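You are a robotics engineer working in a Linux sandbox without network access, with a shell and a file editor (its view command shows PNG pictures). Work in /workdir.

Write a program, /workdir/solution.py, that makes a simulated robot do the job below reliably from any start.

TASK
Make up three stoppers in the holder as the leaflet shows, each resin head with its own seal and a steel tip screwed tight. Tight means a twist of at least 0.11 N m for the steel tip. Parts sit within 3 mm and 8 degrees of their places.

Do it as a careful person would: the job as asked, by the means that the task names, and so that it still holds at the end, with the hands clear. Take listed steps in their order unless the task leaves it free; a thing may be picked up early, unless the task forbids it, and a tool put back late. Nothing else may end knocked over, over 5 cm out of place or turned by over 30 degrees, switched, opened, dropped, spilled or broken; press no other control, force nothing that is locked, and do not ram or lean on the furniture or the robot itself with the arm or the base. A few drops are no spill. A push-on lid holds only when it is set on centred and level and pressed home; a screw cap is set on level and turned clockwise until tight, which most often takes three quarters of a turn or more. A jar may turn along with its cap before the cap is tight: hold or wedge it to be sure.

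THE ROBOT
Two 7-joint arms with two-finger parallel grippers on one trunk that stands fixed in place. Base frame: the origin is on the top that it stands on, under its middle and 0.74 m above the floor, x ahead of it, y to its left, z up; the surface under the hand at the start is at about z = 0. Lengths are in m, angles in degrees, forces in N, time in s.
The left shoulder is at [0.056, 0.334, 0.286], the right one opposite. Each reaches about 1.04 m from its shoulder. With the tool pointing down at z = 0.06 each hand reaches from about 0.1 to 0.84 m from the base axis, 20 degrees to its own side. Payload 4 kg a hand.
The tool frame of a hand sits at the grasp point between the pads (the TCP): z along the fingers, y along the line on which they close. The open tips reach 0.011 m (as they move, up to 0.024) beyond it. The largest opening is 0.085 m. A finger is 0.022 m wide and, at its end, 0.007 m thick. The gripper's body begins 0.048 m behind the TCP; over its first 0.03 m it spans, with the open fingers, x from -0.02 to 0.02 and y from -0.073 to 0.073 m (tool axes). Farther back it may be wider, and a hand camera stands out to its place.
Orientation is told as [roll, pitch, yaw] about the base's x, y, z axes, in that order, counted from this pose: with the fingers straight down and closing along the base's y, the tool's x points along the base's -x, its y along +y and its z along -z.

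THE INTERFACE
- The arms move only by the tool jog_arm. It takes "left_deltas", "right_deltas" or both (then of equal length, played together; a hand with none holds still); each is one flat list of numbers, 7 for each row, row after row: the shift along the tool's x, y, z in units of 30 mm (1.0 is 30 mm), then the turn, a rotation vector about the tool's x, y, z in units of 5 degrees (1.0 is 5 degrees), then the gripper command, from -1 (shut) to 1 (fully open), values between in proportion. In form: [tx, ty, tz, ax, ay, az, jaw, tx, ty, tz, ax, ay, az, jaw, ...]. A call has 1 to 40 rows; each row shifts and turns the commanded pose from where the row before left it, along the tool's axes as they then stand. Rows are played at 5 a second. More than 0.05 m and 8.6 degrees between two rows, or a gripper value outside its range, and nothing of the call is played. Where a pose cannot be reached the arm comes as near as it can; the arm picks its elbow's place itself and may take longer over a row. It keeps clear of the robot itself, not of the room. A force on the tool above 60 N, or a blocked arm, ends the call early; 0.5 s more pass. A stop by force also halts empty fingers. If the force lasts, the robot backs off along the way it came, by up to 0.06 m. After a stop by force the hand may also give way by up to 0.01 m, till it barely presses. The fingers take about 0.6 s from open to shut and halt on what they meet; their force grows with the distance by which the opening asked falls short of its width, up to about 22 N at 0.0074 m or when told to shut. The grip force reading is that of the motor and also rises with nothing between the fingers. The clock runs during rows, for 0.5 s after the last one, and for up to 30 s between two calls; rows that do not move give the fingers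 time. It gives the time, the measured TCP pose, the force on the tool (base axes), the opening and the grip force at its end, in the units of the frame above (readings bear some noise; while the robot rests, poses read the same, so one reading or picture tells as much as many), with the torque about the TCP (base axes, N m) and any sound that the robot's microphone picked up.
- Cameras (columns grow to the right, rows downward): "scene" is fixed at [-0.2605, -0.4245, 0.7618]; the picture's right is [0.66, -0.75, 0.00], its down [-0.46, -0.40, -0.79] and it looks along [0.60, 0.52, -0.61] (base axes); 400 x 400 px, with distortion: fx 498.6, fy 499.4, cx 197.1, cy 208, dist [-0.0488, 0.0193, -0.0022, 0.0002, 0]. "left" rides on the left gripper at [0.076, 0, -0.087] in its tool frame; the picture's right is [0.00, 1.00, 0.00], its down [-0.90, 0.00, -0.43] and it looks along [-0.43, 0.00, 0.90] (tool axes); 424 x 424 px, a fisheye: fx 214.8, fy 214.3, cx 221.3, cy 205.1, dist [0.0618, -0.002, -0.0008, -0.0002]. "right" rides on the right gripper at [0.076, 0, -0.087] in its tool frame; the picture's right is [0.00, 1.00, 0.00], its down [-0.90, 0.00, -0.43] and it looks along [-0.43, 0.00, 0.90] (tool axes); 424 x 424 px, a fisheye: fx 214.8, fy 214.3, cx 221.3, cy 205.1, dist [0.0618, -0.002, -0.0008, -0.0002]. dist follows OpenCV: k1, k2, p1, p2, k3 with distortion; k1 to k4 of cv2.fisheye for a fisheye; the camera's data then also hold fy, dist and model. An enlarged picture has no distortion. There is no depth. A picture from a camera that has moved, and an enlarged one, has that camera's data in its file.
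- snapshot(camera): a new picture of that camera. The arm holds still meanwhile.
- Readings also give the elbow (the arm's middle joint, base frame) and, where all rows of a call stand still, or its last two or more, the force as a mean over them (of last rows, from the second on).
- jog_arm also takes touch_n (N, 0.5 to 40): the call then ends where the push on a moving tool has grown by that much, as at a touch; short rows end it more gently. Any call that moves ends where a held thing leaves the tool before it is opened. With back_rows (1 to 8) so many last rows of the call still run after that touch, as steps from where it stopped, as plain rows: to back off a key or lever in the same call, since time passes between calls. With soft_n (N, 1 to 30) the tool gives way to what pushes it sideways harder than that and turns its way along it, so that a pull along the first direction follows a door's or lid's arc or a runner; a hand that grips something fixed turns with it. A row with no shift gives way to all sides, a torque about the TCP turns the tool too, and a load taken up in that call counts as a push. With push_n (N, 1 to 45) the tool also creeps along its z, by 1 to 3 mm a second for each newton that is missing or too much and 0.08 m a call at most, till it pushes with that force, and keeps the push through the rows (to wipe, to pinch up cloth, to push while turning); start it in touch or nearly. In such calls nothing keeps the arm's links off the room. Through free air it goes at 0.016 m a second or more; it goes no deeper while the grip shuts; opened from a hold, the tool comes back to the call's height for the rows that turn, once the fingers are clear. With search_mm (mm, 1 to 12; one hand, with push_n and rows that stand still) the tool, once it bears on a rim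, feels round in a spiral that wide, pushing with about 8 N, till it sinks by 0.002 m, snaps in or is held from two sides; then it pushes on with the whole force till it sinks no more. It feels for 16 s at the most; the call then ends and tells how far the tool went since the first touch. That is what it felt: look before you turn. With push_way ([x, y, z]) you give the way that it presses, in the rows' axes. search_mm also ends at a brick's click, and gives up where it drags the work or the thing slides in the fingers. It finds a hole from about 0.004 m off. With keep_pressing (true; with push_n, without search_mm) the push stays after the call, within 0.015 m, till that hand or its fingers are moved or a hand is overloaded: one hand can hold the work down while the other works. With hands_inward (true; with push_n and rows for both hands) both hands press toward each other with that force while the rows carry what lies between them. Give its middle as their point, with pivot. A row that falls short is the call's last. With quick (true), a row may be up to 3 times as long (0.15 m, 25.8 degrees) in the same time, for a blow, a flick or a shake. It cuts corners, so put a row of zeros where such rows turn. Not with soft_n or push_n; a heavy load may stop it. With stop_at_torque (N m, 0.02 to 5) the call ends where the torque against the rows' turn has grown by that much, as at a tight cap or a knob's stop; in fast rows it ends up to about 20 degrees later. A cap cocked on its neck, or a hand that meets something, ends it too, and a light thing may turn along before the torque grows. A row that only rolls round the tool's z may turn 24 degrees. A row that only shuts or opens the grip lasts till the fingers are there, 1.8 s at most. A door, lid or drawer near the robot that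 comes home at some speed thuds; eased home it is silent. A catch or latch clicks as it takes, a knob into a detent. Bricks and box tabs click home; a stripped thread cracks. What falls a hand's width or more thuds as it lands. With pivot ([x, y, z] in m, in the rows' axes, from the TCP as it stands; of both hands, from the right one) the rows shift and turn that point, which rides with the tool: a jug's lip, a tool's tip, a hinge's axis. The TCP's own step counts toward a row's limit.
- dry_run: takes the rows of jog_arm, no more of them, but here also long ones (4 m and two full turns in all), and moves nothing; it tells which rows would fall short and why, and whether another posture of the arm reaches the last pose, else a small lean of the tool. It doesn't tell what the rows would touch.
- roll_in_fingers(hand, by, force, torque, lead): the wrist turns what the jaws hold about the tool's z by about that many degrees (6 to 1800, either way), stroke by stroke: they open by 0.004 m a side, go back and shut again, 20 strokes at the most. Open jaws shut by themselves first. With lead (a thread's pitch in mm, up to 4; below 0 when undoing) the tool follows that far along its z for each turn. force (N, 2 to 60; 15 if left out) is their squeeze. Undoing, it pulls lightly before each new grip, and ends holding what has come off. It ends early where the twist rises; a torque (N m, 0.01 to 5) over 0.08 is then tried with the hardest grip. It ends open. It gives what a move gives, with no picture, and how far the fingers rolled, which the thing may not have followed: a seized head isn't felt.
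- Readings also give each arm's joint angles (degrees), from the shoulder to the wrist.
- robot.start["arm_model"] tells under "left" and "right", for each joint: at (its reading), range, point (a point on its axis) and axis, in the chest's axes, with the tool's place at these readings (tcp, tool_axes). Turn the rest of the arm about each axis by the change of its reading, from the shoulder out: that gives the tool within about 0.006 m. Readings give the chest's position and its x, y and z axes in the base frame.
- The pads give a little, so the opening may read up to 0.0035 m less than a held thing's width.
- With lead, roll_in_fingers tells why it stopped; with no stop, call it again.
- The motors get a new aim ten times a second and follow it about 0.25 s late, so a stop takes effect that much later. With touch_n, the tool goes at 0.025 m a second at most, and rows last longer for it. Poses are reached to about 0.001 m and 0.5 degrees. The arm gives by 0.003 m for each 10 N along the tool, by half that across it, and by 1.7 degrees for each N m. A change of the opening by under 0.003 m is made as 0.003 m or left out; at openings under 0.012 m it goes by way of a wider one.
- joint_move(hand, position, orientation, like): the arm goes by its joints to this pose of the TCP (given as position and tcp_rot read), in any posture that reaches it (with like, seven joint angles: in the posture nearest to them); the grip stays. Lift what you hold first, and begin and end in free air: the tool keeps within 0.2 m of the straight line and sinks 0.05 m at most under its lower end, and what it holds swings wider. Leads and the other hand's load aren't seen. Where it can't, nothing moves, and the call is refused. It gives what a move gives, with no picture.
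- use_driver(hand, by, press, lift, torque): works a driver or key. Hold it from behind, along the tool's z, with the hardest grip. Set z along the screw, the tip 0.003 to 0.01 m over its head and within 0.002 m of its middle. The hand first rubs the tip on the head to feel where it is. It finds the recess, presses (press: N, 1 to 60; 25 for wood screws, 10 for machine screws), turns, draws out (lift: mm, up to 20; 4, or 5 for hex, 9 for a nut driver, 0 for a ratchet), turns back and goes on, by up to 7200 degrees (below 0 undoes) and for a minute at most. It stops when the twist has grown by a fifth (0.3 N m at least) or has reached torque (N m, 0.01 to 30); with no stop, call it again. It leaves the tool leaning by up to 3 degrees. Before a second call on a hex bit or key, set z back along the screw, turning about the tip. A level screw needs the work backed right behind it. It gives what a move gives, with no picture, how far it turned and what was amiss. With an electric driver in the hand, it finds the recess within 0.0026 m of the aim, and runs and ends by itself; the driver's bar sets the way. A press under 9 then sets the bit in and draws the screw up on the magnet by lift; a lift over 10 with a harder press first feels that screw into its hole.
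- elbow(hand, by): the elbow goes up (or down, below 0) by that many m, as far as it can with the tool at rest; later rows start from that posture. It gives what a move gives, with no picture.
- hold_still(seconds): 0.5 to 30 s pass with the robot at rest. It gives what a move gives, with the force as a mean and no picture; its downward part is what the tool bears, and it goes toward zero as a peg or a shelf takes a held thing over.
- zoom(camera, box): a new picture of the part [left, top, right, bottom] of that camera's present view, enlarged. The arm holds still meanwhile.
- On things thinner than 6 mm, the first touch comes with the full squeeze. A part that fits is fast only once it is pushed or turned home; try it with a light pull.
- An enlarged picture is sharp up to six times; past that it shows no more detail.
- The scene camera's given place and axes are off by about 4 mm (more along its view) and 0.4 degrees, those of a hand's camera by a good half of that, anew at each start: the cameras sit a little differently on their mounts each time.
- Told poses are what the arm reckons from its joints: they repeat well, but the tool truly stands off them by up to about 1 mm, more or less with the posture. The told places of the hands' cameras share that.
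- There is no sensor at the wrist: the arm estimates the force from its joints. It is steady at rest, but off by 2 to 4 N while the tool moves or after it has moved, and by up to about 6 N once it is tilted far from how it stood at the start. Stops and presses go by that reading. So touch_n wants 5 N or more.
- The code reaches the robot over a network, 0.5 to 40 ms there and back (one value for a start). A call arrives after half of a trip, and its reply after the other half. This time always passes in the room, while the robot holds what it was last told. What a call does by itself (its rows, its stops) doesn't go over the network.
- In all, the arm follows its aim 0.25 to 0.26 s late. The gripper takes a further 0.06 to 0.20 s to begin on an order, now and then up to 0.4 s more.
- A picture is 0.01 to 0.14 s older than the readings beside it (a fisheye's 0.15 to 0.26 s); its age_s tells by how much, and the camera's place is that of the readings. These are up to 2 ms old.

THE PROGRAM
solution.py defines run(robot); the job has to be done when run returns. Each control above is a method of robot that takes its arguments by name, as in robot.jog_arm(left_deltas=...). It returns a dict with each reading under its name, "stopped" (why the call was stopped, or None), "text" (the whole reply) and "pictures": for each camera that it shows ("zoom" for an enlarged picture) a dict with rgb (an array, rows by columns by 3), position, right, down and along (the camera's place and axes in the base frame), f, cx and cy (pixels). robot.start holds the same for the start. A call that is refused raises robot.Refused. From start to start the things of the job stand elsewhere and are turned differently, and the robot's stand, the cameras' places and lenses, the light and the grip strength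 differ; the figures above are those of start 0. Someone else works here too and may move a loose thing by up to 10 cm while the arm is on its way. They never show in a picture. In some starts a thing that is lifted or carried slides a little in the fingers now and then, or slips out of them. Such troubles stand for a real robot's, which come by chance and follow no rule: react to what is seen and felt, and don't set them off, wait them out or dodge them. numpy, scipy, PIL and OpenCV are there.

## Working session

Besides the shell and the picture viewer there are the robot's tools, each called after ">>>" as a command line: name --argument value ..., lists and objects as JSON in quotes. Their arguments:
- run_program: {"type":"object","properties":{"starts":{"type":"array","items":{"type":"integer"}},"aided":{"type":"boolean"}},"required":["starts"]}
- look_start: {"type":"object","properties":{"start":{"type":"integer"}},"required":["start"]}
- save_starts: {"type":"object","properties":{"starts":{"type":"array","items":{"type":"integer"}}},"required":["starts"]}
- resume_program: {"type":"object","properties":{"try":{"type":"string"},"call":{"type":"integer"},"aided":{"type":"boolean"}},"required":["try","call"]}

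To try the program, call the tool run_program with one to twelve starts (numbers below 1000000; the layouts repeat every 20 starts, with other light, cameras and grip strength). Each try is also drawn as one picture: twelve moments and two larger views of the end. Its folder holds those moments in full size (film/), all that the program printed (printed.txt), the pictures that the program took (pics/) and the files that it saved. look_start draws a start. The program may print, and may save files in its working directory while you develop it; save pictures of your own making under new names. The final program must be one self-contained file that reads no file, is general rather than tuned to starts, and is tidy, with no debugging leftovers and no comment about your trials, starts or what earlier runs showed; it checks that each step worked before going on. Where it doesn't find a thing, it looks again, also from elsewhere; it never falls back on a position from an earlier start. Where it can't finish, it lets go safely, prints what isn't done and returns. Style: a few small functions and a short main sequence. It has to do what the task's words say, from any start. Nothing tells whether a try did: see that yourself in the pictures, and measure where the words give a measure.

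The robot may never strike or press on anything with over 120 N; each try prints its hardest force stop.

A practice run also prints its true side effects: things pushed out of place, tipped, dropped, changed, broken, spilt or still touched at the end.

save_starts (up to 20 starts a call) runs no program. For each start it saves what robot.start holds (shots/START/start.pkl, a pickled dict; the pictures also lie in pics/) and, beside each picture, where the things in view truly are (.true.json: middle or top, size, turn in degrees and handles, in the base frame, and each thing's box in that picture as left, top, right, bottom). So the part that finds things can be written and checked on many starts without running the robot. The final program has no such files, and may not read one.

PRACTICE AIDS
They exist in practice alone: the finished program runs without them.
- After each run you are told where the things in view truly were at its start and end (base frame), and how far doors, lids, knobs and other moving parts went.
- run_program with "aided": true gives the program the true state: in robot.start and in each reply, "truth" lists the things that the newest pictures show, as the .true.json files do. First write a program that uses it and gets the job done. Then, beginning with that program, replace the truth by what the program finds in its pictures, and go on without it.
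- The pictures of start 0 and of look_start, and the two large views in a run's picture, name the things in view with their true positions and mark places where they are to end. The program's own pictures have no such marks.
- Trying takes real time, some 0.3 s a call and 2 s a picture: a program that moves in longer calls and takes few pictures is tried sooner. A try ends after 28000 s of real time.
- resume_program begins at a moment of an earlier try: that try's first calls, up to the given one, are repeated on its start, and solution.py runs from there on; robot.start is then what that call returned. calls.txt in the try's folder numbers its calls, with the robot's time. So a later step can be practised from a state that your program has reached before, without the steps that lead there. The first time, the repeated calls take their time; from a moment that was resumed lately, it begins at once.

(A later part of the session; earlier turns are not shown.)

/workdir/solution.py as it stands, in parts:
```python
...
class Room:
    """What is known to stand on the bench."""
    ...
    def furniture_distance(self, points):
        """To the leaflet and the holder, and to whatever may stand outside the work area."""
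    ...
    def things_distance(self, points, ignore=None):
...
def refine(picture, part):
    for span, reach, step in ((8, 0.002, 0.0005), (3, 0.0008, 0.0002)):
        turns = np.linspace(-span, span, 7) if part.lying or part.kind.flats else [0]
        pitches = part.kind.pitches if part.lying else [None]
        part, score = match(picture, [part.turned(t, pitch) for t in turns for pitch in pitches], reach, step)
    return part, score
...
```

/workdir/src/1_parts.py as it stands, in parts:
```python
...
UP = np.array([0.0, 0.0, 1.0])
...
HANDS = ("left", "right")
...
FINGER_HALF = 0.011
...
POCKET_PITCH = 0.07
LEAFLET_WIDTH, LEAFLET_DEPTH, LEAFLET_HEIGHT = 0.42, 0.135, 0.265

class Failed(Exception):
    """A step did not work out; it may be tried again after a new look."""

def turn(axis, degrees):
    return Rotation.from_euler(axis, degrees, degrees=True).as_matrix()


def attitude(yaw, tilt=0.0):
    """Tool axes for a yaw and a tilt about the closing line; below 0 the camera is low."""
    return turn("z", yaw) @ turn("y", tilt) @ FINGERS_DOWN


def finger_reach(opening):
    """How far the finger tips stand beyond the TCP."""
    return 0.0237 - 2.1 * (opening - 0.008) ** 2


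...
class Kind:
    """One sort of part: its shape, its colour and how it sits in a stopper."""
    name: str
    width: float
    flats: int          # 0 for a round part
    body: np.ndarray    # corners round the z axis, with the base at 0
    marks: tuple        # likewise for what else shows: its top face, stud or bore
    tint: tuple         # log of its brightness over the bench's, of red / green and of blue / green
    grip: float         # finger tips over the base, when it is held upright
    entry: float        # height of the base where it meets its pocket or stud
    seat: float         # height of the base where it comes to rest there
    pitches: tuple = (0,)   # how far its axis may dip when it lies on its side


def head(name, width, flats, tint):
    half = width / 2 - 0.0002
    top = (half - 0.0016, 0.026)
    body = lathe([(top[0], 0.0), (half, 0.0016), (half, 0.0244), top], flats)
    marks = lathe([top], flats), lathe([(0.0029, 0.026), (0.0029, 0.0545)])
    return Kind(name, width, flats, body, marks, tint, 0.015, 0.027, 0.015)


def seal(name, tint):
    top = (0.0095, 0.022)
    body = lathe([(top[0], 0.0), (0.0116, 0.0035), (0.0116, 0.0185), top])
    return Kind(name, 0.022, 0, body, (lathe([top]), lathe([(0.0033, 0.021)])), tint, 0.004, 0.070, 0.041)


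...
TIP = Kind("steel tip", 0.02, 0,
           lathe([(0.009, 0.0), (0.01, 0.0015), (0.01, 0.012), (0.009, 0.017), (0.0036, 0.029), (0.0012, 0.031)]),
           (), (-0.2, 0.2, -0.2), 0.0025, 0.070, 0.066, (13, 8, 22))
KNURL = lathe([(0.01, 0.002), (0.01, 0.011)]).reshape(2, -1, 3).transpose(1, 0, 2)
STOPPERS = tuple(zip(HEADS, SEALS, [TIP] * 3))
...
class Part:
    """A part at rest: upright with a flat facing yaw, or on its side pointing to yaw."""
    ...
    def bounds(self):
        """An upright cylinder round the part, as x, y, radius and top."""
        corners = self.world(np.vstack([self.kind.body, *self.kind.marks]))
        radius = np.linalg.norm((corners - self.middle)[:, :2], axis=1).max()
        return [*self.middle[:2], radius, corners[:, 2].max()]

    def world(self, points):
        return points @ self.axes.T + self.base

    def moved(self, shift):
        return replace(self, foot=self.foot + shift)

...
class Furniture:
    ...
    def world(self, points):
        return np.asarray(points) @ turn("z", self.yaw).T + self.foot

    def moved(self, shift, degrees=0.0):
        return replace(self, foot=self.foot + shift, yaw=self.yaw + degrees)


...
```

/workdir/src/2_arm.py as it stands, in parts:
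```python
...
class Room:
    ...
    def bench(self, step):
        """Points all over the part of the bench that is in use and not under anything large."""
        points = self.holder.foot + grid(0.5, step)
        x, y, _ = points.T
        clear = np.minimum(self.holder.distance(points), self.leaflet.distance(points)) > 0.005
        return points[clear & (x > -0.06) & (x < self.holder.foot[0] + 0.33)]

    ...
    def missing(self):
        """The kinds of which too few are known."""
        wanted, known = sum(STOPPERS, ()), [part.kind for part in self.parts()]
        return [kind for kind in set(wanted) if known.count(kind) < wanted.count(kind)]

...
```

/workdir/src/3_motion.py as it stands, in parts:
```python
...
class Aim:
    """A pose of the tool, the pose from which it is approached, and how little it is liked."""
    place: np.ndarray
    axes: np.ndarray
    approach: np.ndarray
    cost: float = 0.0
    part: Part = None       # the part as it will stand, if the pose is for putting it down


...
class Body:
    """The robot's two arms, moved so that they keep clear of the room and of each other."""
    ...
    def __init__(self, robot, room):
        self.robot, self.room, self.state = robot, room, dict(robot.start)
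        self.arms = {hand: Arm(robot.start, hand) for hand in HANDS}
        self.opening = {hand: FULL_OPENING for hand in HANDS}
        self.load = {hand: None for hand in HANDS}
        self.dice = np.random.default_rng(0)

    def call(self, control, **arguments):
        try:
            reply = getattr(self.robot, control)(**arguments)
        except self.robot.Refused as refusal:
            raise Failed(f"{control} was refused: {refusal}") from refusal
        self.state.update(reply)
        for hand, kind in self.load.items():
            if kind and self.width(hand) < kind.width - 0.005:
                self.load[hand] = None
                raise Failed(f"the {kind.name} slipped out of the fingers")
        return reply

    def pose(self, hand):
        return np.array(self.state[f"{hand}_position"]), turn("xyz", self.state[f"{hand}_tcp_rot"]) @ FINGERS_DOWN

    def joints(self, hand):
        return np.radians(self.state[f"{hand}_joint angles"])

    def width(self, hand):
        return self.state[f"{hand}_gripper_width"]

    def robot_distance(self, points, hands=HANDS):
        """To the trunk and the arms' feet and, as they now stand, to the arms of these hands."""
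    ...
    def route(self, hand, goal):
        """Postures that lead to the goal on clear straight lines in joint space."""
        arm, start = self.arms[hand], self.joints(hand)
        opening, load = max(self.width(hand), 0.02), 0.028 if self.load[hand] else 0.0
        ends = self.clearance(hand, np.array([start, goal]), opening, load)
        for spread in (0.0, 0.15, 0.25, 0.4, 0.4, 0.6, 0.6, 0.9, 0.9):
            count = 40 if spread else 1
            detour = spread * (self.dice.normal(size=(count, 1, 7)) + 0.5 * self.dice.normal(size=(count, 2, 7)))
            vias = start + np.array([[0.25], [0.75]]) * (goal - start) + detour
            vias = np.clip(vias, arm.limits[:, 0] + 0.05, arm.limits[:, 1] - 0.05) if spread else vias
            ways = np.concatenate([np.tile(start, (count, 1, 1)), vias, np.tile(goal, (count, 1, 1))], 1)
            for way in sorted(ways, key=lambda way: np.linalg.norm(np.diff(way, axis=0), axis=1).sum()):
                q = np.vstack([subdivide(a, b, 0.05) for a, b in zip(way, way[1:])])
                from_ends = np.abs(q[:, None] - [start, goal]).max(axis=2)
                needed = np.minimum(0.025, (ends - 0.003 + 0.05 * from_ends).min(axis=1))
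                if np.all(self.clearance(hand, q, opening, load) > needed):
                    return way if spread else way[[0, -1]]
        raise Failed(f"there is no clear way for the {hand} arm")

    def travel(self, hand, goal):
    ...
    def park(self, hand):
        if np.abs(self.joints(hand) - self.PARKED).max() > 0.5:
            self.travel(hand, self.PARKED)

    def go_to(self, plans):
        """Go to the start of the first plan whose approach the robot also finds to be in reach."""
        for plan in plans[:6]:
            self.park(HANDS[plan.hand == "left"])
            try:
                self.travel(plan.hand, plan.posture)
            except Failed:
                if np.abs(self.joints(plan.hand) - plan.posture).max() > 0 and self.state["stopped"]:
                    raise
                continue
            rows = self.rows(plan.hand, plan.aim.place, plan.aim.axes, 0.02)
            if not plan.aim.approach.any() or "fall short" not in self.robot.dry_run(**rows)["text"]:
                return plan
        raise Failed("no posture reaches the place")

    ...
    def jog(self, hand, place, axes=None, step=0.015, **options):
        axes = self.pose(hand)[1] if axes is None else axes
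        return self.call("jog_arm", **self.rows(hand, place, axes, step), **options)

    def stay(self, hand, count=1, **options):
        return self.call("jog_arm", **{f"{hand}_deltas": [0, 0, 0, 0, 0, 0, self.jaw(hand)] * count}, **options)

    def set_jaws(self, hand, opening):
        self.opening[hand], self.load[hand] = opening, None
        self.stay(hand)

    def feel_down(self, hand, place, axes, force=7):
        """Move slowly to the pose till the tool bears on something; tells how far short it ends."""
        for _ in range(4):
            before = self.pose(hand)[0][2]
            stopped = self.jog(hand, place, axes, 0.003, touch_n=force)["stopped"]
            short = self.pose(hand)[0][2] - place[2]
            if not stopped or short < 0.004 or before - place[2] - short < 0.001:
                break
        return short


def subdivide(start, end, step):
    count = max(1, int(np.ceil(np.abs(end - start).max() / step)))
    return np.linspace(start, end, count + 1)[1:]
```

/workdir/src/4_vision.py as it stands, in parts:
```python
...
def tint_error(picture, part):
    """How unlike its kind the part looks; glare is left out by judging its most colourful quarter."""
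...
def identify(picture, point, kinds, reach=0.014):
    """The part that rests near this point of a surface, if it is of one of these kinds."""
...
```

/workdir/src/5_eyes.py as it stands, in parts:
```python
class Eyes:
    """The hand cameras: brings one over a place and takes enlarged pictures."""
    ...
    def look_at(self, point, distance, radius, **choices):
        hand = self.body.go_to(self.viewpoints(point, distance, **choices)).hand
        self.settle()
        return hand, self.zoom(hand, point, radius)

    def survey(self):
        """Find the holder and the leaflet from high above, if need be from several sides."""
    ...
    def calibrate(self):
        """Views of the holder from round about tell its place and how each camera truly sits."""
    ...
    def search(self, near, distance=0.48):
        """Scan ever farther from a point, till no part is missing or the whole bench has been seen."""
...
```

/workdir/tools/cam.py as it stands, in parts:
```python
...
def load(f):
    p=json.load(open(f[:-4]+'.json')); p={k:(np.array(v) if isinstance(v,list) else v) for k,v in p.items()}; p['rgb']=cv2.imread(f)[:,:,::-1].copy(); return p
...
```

View /workdir/tmp/a.png

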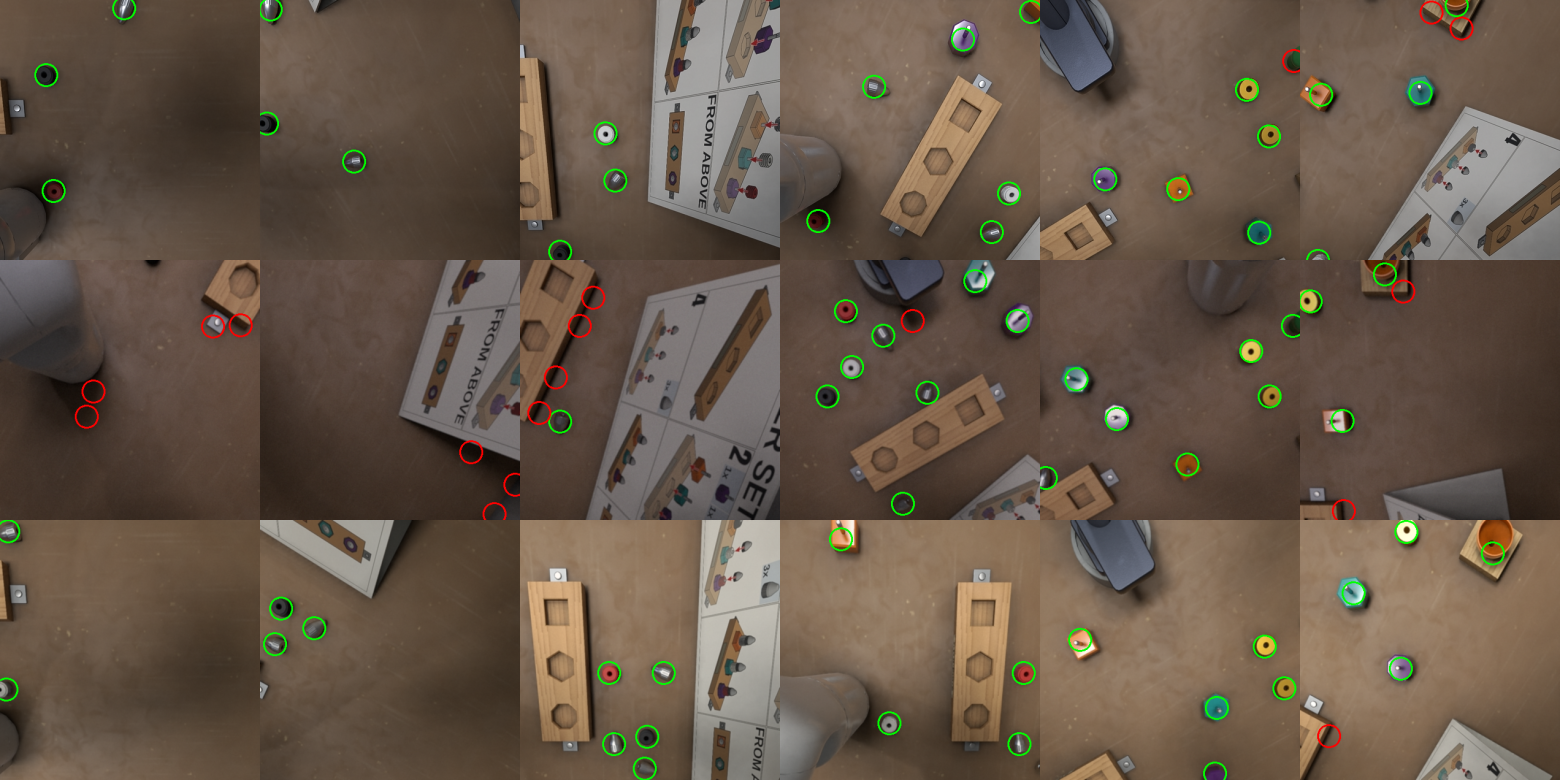

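```bash
cd /workdir; python3 - <<'EOF'
s=open('src/3_motion.py').read()
s=s.replace('''        self.dice = np.random.default_rng(0)
''','''        self.hover = None       # the hand that is down at work, and the height that it came from
        self.dice = np.random.default_rng(0)
''')
s=s.replace('''            self.park(HANDS[plan.hand == "left"])
            try:
                self.travel(plan.hand, plan.posture)
            except Failed:
                if np.abs(self.joints(plan.hand) - plan.posture).max() > 0 and self.state["stopped"]:
                    raise
                continue
''','''            try:
                self.park(HANDS[plan.hand == "left"])
                self.travel(plan.hand, plan.posture)
            except OutOfReach:
                continue
''')
s=s.replace('raise Failed(f"there is no clear way','raise OutOfReach(f"there is no clear way').replace('raise Failed("no posture reaches','raise OutOfReach("no posture reaches').replace('raise Failed(f"{control} was refused','raise OutOfReach(f"{control} was refused')
s=s.replace('''        """Move slowly to the pose till the tool bears on something; tells how far short it ends."""
''','''        """Move slowly to the pose till the tool bears on something; tells how far short it ends."""
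        self.hover = self.hover or (hand, self.pose(hand)[0][2])
''')
s=s.replace('''        return short

''','''        return short

    def back_out(self):
        """Lift the hand that is down at work straight up again."""
        if self.hover:
            hand, height = self.hover
            self.jog(hand, np.r_[self.pose(hand)[0][:2], height], step=0.008)
            self.hover = None

''')
open('src/3_motion.py','w').write(s)
s=open('src/1_parts.py').read()
s=s.replace('''def turn(axis''','''class OutOfReach(Failed):
    """The arm can't make a move, and has not begun it."""


def turn(axis''')
open('src/1_parts.py','w').write(s)
EOF
cat > src/6_job.py <<'EOF'
def finger_ends(kind, axes):
    """The two corners of a finger's end, from the TCP, as they stand when it holds the part."""
    return finger_reach(kind.width) * axes[:, 2] + np.outer([-1, 1], FINGER_HALF * axes[:, 0])


def grasp(part, yaw, tilt):
    """The aim for taking a part round its thickest place."""
    axes = attitude(yaw, tilt)
    ends = finger_ends(part.kind, axes)
    contact = ends.mean(axis=0) + np.sign(tilt) * (ends[0] - ends[1]) / 4
    waist = part.world(UP * min(0.4 * part.kind.width, 0.013))
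    height = part.foot[2] + (0.0015 if part.lying else part.kind.grip) - ends[:, 2].min()
    return Aim(np.r_[(waist - contact)[:2], height], axes, 0.06 * UP, abs(tilt) / 15)


def standing_grasp(part, tilt):
    """The aim for taking a lying part from the side of its point, with its base left free."""
    aim, axis = grasp(part, part.yaw + 180 * (tilt < 0), tilt), part.axes[:, 2]
    free = ((aim.place + finger_ends(part.kind, aim.axes) - part.base) @ axis).min()
    slide = (part.kind.margin - free) * axis * [1, 1, 0] / (1 - axis[2] ** 2)
    return replace(aim, place=aim.place + slide, cost=0.0)


def yaws_alike(kind):
    return np.arange(0, 360, 360 / (kind.flats or 24))


def upright_grasps(part, tilts):
    return [grasp(part, part.yaw + 90 + yaw, tilt) for yaw in yaws_alike(part.kind) for tilt in tilts]


def standing_grasps(part):
    return [standing_grasp(part, tilt) for tilt in (-38, -30, 60, 68)]


def lying_grasps(part, skews):
    return [grasp(part, part.yaw + skew + flip, tilt)
            for skew in skews for flip in (0, 180) for tilt in (0, -20, 20, -38, 38)]


def carry(part, aim, target, rise):
    """The aim that sets a part, which was taken at an aim, down as the target."""
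    turning = target.axes @ part.axes.T
    return Aim(target.base + turning @ (aim.place - part.base), turning @ aim.axes, rise * UP, part=target)


def holds(plans):
    """The plans in groups of the same hand and tilt."""
    groups = {}
    for plan in plans:
        groups.setdefault((plan.hand, round(plan.aim.axes[2, 0], 2)), []).append(plan)
    return list(groups.values())


class Job:
    """Takes the parts one at a time and fits them."""
    ATTEMPTS = 12

    def __init__(self, robot):
        self.room = Room()
        self.body = Body(robot, self.room)
        self.eyes = Eyes(self.body)
        self.held = None        # the hand, the part as it was taken and the aim at which it was

    def look_round(self):
        for hand in HANDS:
            x, y, z = self.body.pose(hand)[0]
            for place in ((x - 0.03, y, max(z, 0.33)), (0.32, y, 0.35)):
                self.body.jog(hand, np.array(place), step=0.03)
        self.eyes.survey()
        self.eyes.calibrate()
        self.eyes.search(self.room.holder.foot)

    def seat_plans(self, hand, part, aim, index):
        """Ways to bring a part, held as at the aim, to its seat."""
        kind, holder = part.kind, self.room.holder
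        seats = [Part(kind, holder.pocket(index) + kind.seat * UP, holder.yaw + yaw) for yaw in yaws_alike(kind)]
        aims = [carry(part, aim, seat, kind.entry - kind.seat + 0.035) for seat in seats]
        return self.body.plans(aims, kind.opening, (hand,), ignore=self.room.fitted[index])

    def fitting_plans(self, part, index):
        """Ways to take an upright part so that the same hand can fit it."""
        aims = upright_grasps(part, (0,) if part.kind is TIP else (0, -15, 15, -28, 28))
        options = []
        for plans in holds(self.body.plans(aims, part.kind.opening, ignore=[part])):
            if not options or plans[0].cost < min(cost for cost, _ in options):
                seats = self.seat_plans(plans[0].hand, part, plans[0].aim, index)
                options += [(plans[0].cost + seat.cost, plans) for seat in seats[:1]]
        return min(options, key=lambda option: option[0])[1] if options else []

    def free_spots(self, near):
        """Places on the bench with room round them, the handiest first."""
        points = self.room.bench(0.035) + 0.01 * UP
        room = np.minimum.reduce([self.room.things_distance(points), self.room.furniture_distance(points),
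                                  self.body.robot_distance(points, ()) - 0.04])
        costs = (np.linalg.norm(points - near, axis=1) + np.linalg.norm(points - self.room.holder.foot, axis=1)
                 - 6 * np.minimum(room, 0.07))
        order = np.argsort(costs)
        return points[order][room[order] > 0.045] * [1, 1, 0]

    def spot_plans(self, hand, part, aim, pitch, useful=lambda target: True):
        """Ways to set a part, held as at the aim, on a free spot from which it can go on."""
        tried = []
        for spot in self.free_spots(part.foot):
            if all(np.linalg.norm(spot - other) > 0.06 for other in tried) and len(tried) < 12:
                tried.append(spot)
                aims = [carry(part, aim, Part(part.kind, spot, yaw, pitch), 0.06) for yaw in range(0, 360, 20)]
                plans = self.body.plans(aims, part.kind.opening, (hand,), ignore=[part])
                plans = [plan for plan in plans[:3] if useful(plan.aim.part)]
                if plans:
                    return plans
        return []

    def take(self, part, plans, opening):
        """Take the part if a last look finds it where it was; tells whether it did."""
        body, kind = self.body, part.kind
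        plan = body.go_to(plans)
        body.set_jaws(plan.hand, opening)
        seen = identify(self.eyes.zoom(plan.hand, part.middle, 0.045), part.middle * [1, 1, 0] + part.foot * UP, [kind])
        self.room.loose.remove(part)
        if seen is None:
            raise Failed(f"the {kind.name} is no longer where it was")
        period = 360 if part.lying else 360 / (kind.flats or np.inf)
        turned = (seen.yaw - part.yaw + period / 2) % period - period / 2 if period else 0.0
        if seen.lying != part.lying or abs(turned) > 10 or np.linalg.norm(seen.middle - part.middle) > 0.005:
            self.room.loose.append(seen)
            return False
        part, aim = replace(part, foot=seen.foot, yaw=part.yaw + turned), plan.aim
        aim = carry(aim.part, aim, part, 0.0)
        if body.feel_down(plan.hand, aim.place, aim.axes) > 0.003:
            raise Failed(f"the fingers met something beside the {kind.name}")
        body.set_jaws(plan.hand, 0.0)
        if not kind.width - 0.004 < body.width(plan.hand) < opening - 0.003:
            body.set_jaws(plan.hand, opening)
            raise Failed(f"the fingers did not close on the {kind.name}")
        body.load[plan.hand], self.held = kind, (plan.hand, part, aim)
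        body.back_out()
        return True

    def put_down(self, plans):
        plan = self.body.go_to(plans)
        hand, aim = plan.hand, plan.aim
        if self.body.feel_down(hand, aim.place - 0.004 * UP, aim.axes, force=5) > 0.016:
            self.room.others.append(aim.part.foot)
            raise Failed("something lies on the free spot")
        self.body.set_jaws(hand, self.body.width(hand) + 0.016)
        self.room.loose.append(aim.part)
        self.body.back_out()

    def restage(self, part, index):
        """Stand or move a part so that it is a step nearer to being fitted."""
        kind, body = part.kind, self.body

        def useful(target):
            if target.lying:
                return body.plans(standing_grasps(target), kind.opening, ignore=[part])
            return self.fitting_plans(target, index)

        choices = [(upright_grasps(part, (0, -15, 15, -30, 30, 45, 60)), kind.opening, None)]
        if part.lying:
            choices = [(standing_grasps(part), kind.opening, None),
                       (lying_grasps(part, [0]), kind.opening, part.pitch),
                       (lying_grasps(part, [-15, 15, -30, 30]), kind.opening + 0.006, part.pitch),
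                       (lying_grasps(part, [-60, 60, 90]), 2 * part.bounds[2] + 0.008, part.pitch)]
        for aims, opening, pitch in choices:
            for plans in holds(body.plans(aims, opening, ignore=[part])):
                if self.spot_plans(plans[0].hand, part, plans[0].aim, pitch, useful):
                    if self.take(part, plans, opening):
                        self.put_down(self.spot_plans(*self.held, pitch, useful))
                    return
        self.room.loose.remove(part)
        raise Failed(f"the {kind.name} can't be taken where it lies")

    def insert(self, index):
        """Lower the held part onto its seat, feeling round for it if it meets the rim."""
        body, (hand, part, _) = self.body, self.held
        aim, kind = body.go_to(self.seat_plans(*self.held, index)).aim, part.kind
        allowed = min(0.4 * (kind.entry - kind.seat), 0.006)
        if body.feel_down(hand, aim.place - 0.004 * UP, aim.axes) - 0.004 > allowed:
            body.stay(hand, 2, push_n=10, search_mm=5, push_way=(-UP @ aim.axes).tolist())
            if body.pose(hand)[0][2] - aim.place[2] > allowed:
                raise Failed(f"the {kind.name} did not go down onto its seat")
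        return aim.part

    def screw_tight(self, hand):
        """Roll the tip down its thread till the twist has risen well over what counts as tight."""
        self.body.load[hand] = None
        for _ in range(5):
            stopped = self.body.call("roll_in_fingers", hand=hand, by=900, force=15,
                                     torque=TIGHT, lead=THREAD_PITCH)["stopped"]
            if stopped and "rose to the torque" in stopped:
                return
        raise Failed(f"the tip did not come tight: {stopped}")

    def fit(self, part, plans, index):
        if not self.take(part, plans, part.kind.opening):
            return
        hand, seated = self.held[0], self.insert(index)
        if part.kind is TIP:
            self.screw_tight(hand)
            seated = seated.moved(-THREAD_LENGTH * UP)
        self.body.set_jaws(hand, part.kind.opening)
        self.body.back_out()
        self.room.fitted[index].append(seated)
        if not self.eyes.confirm(hand, seated):
            self.room.fitted[index].remove(seated)
            raise Failed(f"the {part.kind.name} is not on its seat")

    def recover(self, kind):
        """Come up, lay down what is held, and look for whatever has gone astray."""
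        self.body.back_out()
        if any(self.body.load.values()):
            self.put_down(self.spot_plans(*self.held, None if not self.held[1].lying else self.held[1].pitch))
        near = min((self.body.pose(hand)[0] for hand in HANDS), key=lambda tcp: tcp[2])
        for distance in (0.42, 0.3):
            self.eyes.search(near, distance)
            if any(part.kind is kind for part in self.room.loose):
                return
            self.room.others = []
        raise Unfinished(f"the {kind.name} was not found")

    def add(self, kind, index):
        """Fit a part of this kind to a stopper, whatever has to be done first."""
        count, trouble = len(self.room.fitted[index]), False
        for _ in range(self.ATTEMPTS):
            try:
                if trouble or not any(part.kind is kind for part in self.room.loose):
                    self.recover(kind)
                trouble, pocket = False, self.room.holder.pocket(index)
                part = min((part for part in self.room.loose if part.kind is kind),
                           key=lambda part: part.lying + np.linalg.norm(part.foot - pocket))
                plans = [] if part.lying else self.fitting_plans(part, index)
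                if plans:
                    self.fit(part, plans, index)
                else:
                    self.restage(part, index)
            except Failed as failure:
                print(f"Trying again: {failure}.")
                trouble = True
            if len(self.room.fitted[index]) > count:
                return
        raise Unfinished(f"the {kind.name} could not be fitted")

    def withdraw(self):
        """Leave nothing in the fingers, and take the hands away."""
        with suppress(Failed):
            self.body.back_out()
            if any(self.body.load.values()):
                self.put_down(self.spot_plans(*self.held, self.held[1].pitch))
        for hand in HANDS:
            with suppress(Failed):
                self.body.park(hand)


def run(robot):
    job = Job(robot)
    try:
        job.look_round()
        for step in range(3):
            for index, kinds in enumerate(STOPPERS):
                job.add(kinds[step], index)
        print("All three stoppers are made up.")
    except (Failed, Unfinished) as failure:
        left = [f"{kind.name} in the {kinds[0].name}'s pocket"
                for kinds, fitted in zip(STOPPERS, job.room.fitted) for kind in kinds[len(fitted):]]
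        print(f"Stopping: {failure}. Not done: {'; '.join(left)}.")
    job.withdraw()
EOF
python3 - <<'EOF'
s=open('/workdir/src/6_job.py').read()
s=s.replace("0.06 * UP, abs(tilt) / 15)","0.06 * UP, abs(tilt) / 15, part)").replace("None if not self.held[1].lying else self.held[1].pitch","self.held[1].pitch")
open('/workdir/src/6_job.py','w').write(s)
s=open('/workdir/src/1_parts.py').read()
s=s.replace('''class OutOfReach''','''class Unfinished(Exception):
    """The job can't be carried on."""


class OutOfReach''')
s=s.replace('''    entry: float ''','''    margin: float       # likewise when it is taken lying, to be stood up
    entry: float ''')
s=s.replace('tint, 0.015, 0.027','tint, 0.015, 0.003, 0.027').replace('tint, 0.004, 0.070','tint, 0.004, 0.001, 0.070').replace('0.0025, 0.070','0.0025, -0.002, 0.070')
s=s.replace('''when it lies on its side

''','''when it lies on its side

    @property
    def opening(self):
        return self.width + 0.012

''',1)
s=s.replace('LEAFLET_WIDTH,','THREAD_PITCH, THREAD_LENGTH = 1.0, 0.003    # the pitch is in mm\nTIGHT = 0.16            # N m; well over the 0.11 that is asked for\nLEAFLET_WIDTH,',1)
open('/workdir/src/1_parts.py','w').write(s)
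s=open('/workdir/src/3_motion.py').read().replace("the part as it will stand, if the pose is for putting it down","the part as it is taken or set down there"); open('/workdir/src/3_motion.py','w').write(s)
s=open('/workdir/src/5_eyes.py').read().rstrip()+'''

    def confirm(self, hand, part):
        """Whether the part shows at its place, from where the hand is or else from straight above."""
        def shown(picture):
            seen, score = refine(picture, part)
            return score > 0.35 and tint_error(picture, seen) < 0.5

        return shown(self.zoom(hand, part.middle, 0.045)) or shown(self.look_at(part.middle, 0.2, 0.045)[1])


'''
open('/workdir/src/5_eyes.py','w').write(s)
EOF
cat > tmp/dev.py <<'EOF'


import time, json, traceback
_log = open('log.txt', 'w', buffering=1)
_state = {'n': 0, 'body': None}
def _say(*a): print(f"[{_state['n']}]", *a, file=_log)
def _mm(v): return np.round(np.asarray(v, float) * 1000, 1).tolist()
def _part(p): return None if p is None else f"{p.kind.name} {_mm(p.middle)} yaw {p.yaw:.0f} pitch {p.pitch}"
_print = print
def print(*a, **k):
    _print(*a, **k)
    if 'file' not in k: _say('PRINT', *a)
class _Proxy:
    def __init__(s, r): s.r, s.start, s.Refused = r, r.start, r.Refused
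    def __getattr__(s, name):
        def f(**k):
            _state['n'] += 1
            try: rep = getattr(s.r, name)(**k)
            except s.Refused as e:
                _say(name, 'REFUSED', str(e)[:300]); raise
            hand = k.get('hand') or k.get('camera') or ('left' if 'left_deltas' in k else 'right')
            opts = {a: b for a, b in k.items() if a in ('touch_n', 'push_n', 'search_mm', 'by', 'torque')}
            if name == 'dry_run':
                if 'every row' not in rep['text']: _say(name, rep['text'][:300])
            elif name != 'zoom' and name != 'hold_still':
                _say(name, hand, opts or '', f"t={rep['time_s']:.0f}", _mm(rep[hand + '_position']), [round(x) for x in rep[hand + '_tcp_rot']], 'w', round(rep[hand + '_gripper_width'] * 1000, 1), 'F', rep[hand + '_force'], (rep['stopped'] or '')[:150], rep.get('sound') or '')
                if name == 'roll_in_fingers' or 'search_mm' in k: _say('   ', ' | '.join(l for l in rep['text'].split('\n') if not l.startswith(('left_', 'right_', 'chest', 'time_s')))[:600], rep[hand + '_joint angles'])
            if name == 'zoom': _state['truth'] = rep.get('truth'); _state['zoom'] = (_state['n'], hand)
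            return rep
        return f
def _wrap(owner, name, show):
    old = owner[name] if isinstance(owner, dict) else getattr(owner, name)
    def new(*a, **k):
        t = time.process_time(); out = old(*a, **k); line = show(out, *a, **k)
        if line: _say(name.upper(), line, f'cpu {time.process_time() - t:.1f}')
        return out
    owner.__setitem__(name, new) if isinstance(owner, dict) else setattr(owner, name, new)
_records = []
def _ident(out, picture, point, kinds, **k):
    T = [t for t in _state.get('truth') or [] if np.hypot(*(np.array(t['centre']) - point)[:2]) < 0.03]
    _records.append(dict(call=_state['zoom'][0], eye=picture.eye.tolist(), point=np.asarray(point).tolist(), kinds=[x.name for x in kinds], out=_part(out), truth=T))
    return f"at {_mm(point)} -> {_part(out)} " + (f'score {refine(picture, out)[1]:.2f} tint {tint_error(picture, out):.2f} ' if out else '') + ' '.join(f"TRUE {t['name']} {_mm(t['centre'])} {t['yaw']} {t['tilt']}" for t in T)
_wrap(globals(), 'identify', _ident)
_wrap(globals(), 'measure_holder', lambda o, *a: f'{_mm(o[0].foot)} {o[0].yaw:.2f} {o[1]:.2f}')
_wrap(Eyes, 'survey', lambda o, e: f'{e.room.holder} {e.room.leaflet}')
_wrap(Eyes, 'calibrate', lambda o, e: f'{_mm(e.room.holder.foot)} {e.room.holder.yaw:.2f} {[_mm(x) for x in e.offset.values()]}')
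_wrap(Eyes, 'scan', lambda o, e, p, d: f'{_mm(p)} {d} missing {[k.name for k in e.room.missing()]} others {len(e.room.others)}')
_wrap(Job, 'insert', lambda o, j, i: f'{_part(o)} aim {_mm(carry(j.held[1], j.held[2], o, 0).place)}')
_wrap(Job, 'add', lambda o, j, k, i: f'DONE {k.name} {i}')
_old_confirm = Eyes.confirm
def _confirm(e, hand, part):
    z = e.zoom
    def zoom(*a):
        pic = z(*a); seen, score = refine(pic, part); _say('CONFIRM', part.kind.name, _mm(seen.foot - part.foot), f'{score:.2f} tint {tint_error(pic, seen):.2f}')
        _records.append(dict(call=_state['zoom'][0], eye=pic.eye.tolist(), point=part.foot.tolist(), kinds=[part.kind.name], out='confirm', yaw=float(part.yaw))); return pic
    e.zoom = zoom
    try: return _old_confirm(e, hand, part)
    finally: del e.zoom
Eyes.confirm = _confirm
_run = run
def run(robot):
    try: _run(_Proxy(robot))
    finally: json.dump(_records, open('records.json', 'w')); _say('cpu', time.process_time())
EOF
cat > tools/build.sh <<'EOF'
#!/bin/bash
cd /workdir; if [ "$1" = dev ]; then cat src/*.py tmp/dev.py > solution.py; else cat src/*.py > solution.py; fi; python3 -c "import ast;ast.parse(open('solution.py').read())"; python3 -m pyflakes solution.py 2>/dev/null | head
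EOF
chmod +x tools/build.sh; tools/build.sh dev
```

```text
(no output)
```

>>> run_program --starts '[9]' --aided true

```text
start 9: the program ran to its end; ended at 1558 s after 894 calls; force stops 0; side effects: none; picture: runs/013_start9/film.png
truly, at the start (base frame, m): square resin head middle [0.29, 0.176, 0.028], turned 62.0 degrees; ribbed seal middle [0.351, -0.159, 0.011], turned 70.0 degrees; six-sided resin head middle [0.401, 0.191, 0.028], turned -178.0 degrees; ribbed seal middle [0.168, 0.091, 0.011], turned 132.0 degrees; eight-sided resin head middle [0.147, -0.126, 0.028], turned -87.0 degrees; ribbed seal middle [0.238, -0.341, 0.011], turned 159.0 degrees; steel tip middle [0.409, -0.002, 0.009], turned -32.0 degrees; steel tip middle [0.379, -0.286, 0.009], turned -18.0 degrees; steel tip middle [0.398, -0.223, 0.009], turned 175.0 degrees; leaflet middle [0.564, -0.025, 0.133], turned -90.0 degrees; pouring funnel middle [0.39, 0.41, 0.027], turned 90.0 degrees; funnel block middle [0.39, 0.41, 0.01], turned -90.0 degrees; thumb nut middle [0.285, 0.37, 0.008], turned 90.0 degrees; lid middle [0.615, -0.505, 0.173], turned -115.0 degrees; thumb nut middle [0.215, 0.37, 0.008], turned 90.0 degrees; ball stopper pattern middle [0.295, 0.445, 0.022], turned -90.0 degrees
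truly, at the end (base frame, m): square resin head middle [0.27, 0.047, 0.043], turned 92.0 degrees; ribbed seal middle [0.27, 0.047, 0.052], turned 42.0 degrees; six-sided resin head middle [0.27, -0.025, 0.043], turned -149.0 degrees; ribbed seal middle [0.27, -0.025, 0.052], turned 115.0 degrees; eight-sided resin head middle [0.27, -0.096, 0.043], turned -90.0 degrees; ribbed seal middle [0.27, -0.096, 0.052], turned -141.0 degrees; steel tip middle [0.27, 0.047, 0.078], turned 8.0 degrees; steel tip middle [0.27, -0.025, 0.078], turned 78.0 degrees; steel tip middle [0.376, -0.164, 0.016], turned 95.0 degrees; faceted stopper pattern middle [0.215, 0.525, 0.023], turned -90.0 degrees; pointed stopper pattern middle [0.215, 0.445, 0.025], turned -90.0 degrees; thumb nut middle [0.215, 0.37, 0.008], turned 90.0 degrees; drum stopper pattern middle [0.295, 0.525, 0.02], turned -90.0 degrees
Trying again: no posture reaches the place.
Trying again: no posture reaches the place.
Trying again: no posture reaches the place.
Trying again: the steel tip is no longer where it was.
Trying again: the steel tip is no longer where it was.
Trying again: the steel tip is no longer where it was.
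Trying again: the steel tip is no longer where it was.
Trying again: the steel tip is no longer where it was.
Trying again: the steel tip is no longer where it was.
Trying again: the steel tip is no longer where it was.
Trying again: the steel tip is no longer where it was.
Trying again: the steel tip is no longer where it was.
Trying again: the steel tip is no longer where it was.
Trying again: the steel tip is no longer where it was.
Trying again: the steel tip is no longer where it was.
Trying again: the steel tip is no longer where it was.
Trying again: the steel tip is no longer where it was.
Trying again: the steel tip is no longer where it was.
Trying again: the steel tip is no longer where it was.
Trying again: the steel tip is no longer where it was.
Stopping: the steel tip could not be fitted. Not done: steel tip in the eight-sided head's pocket.
```

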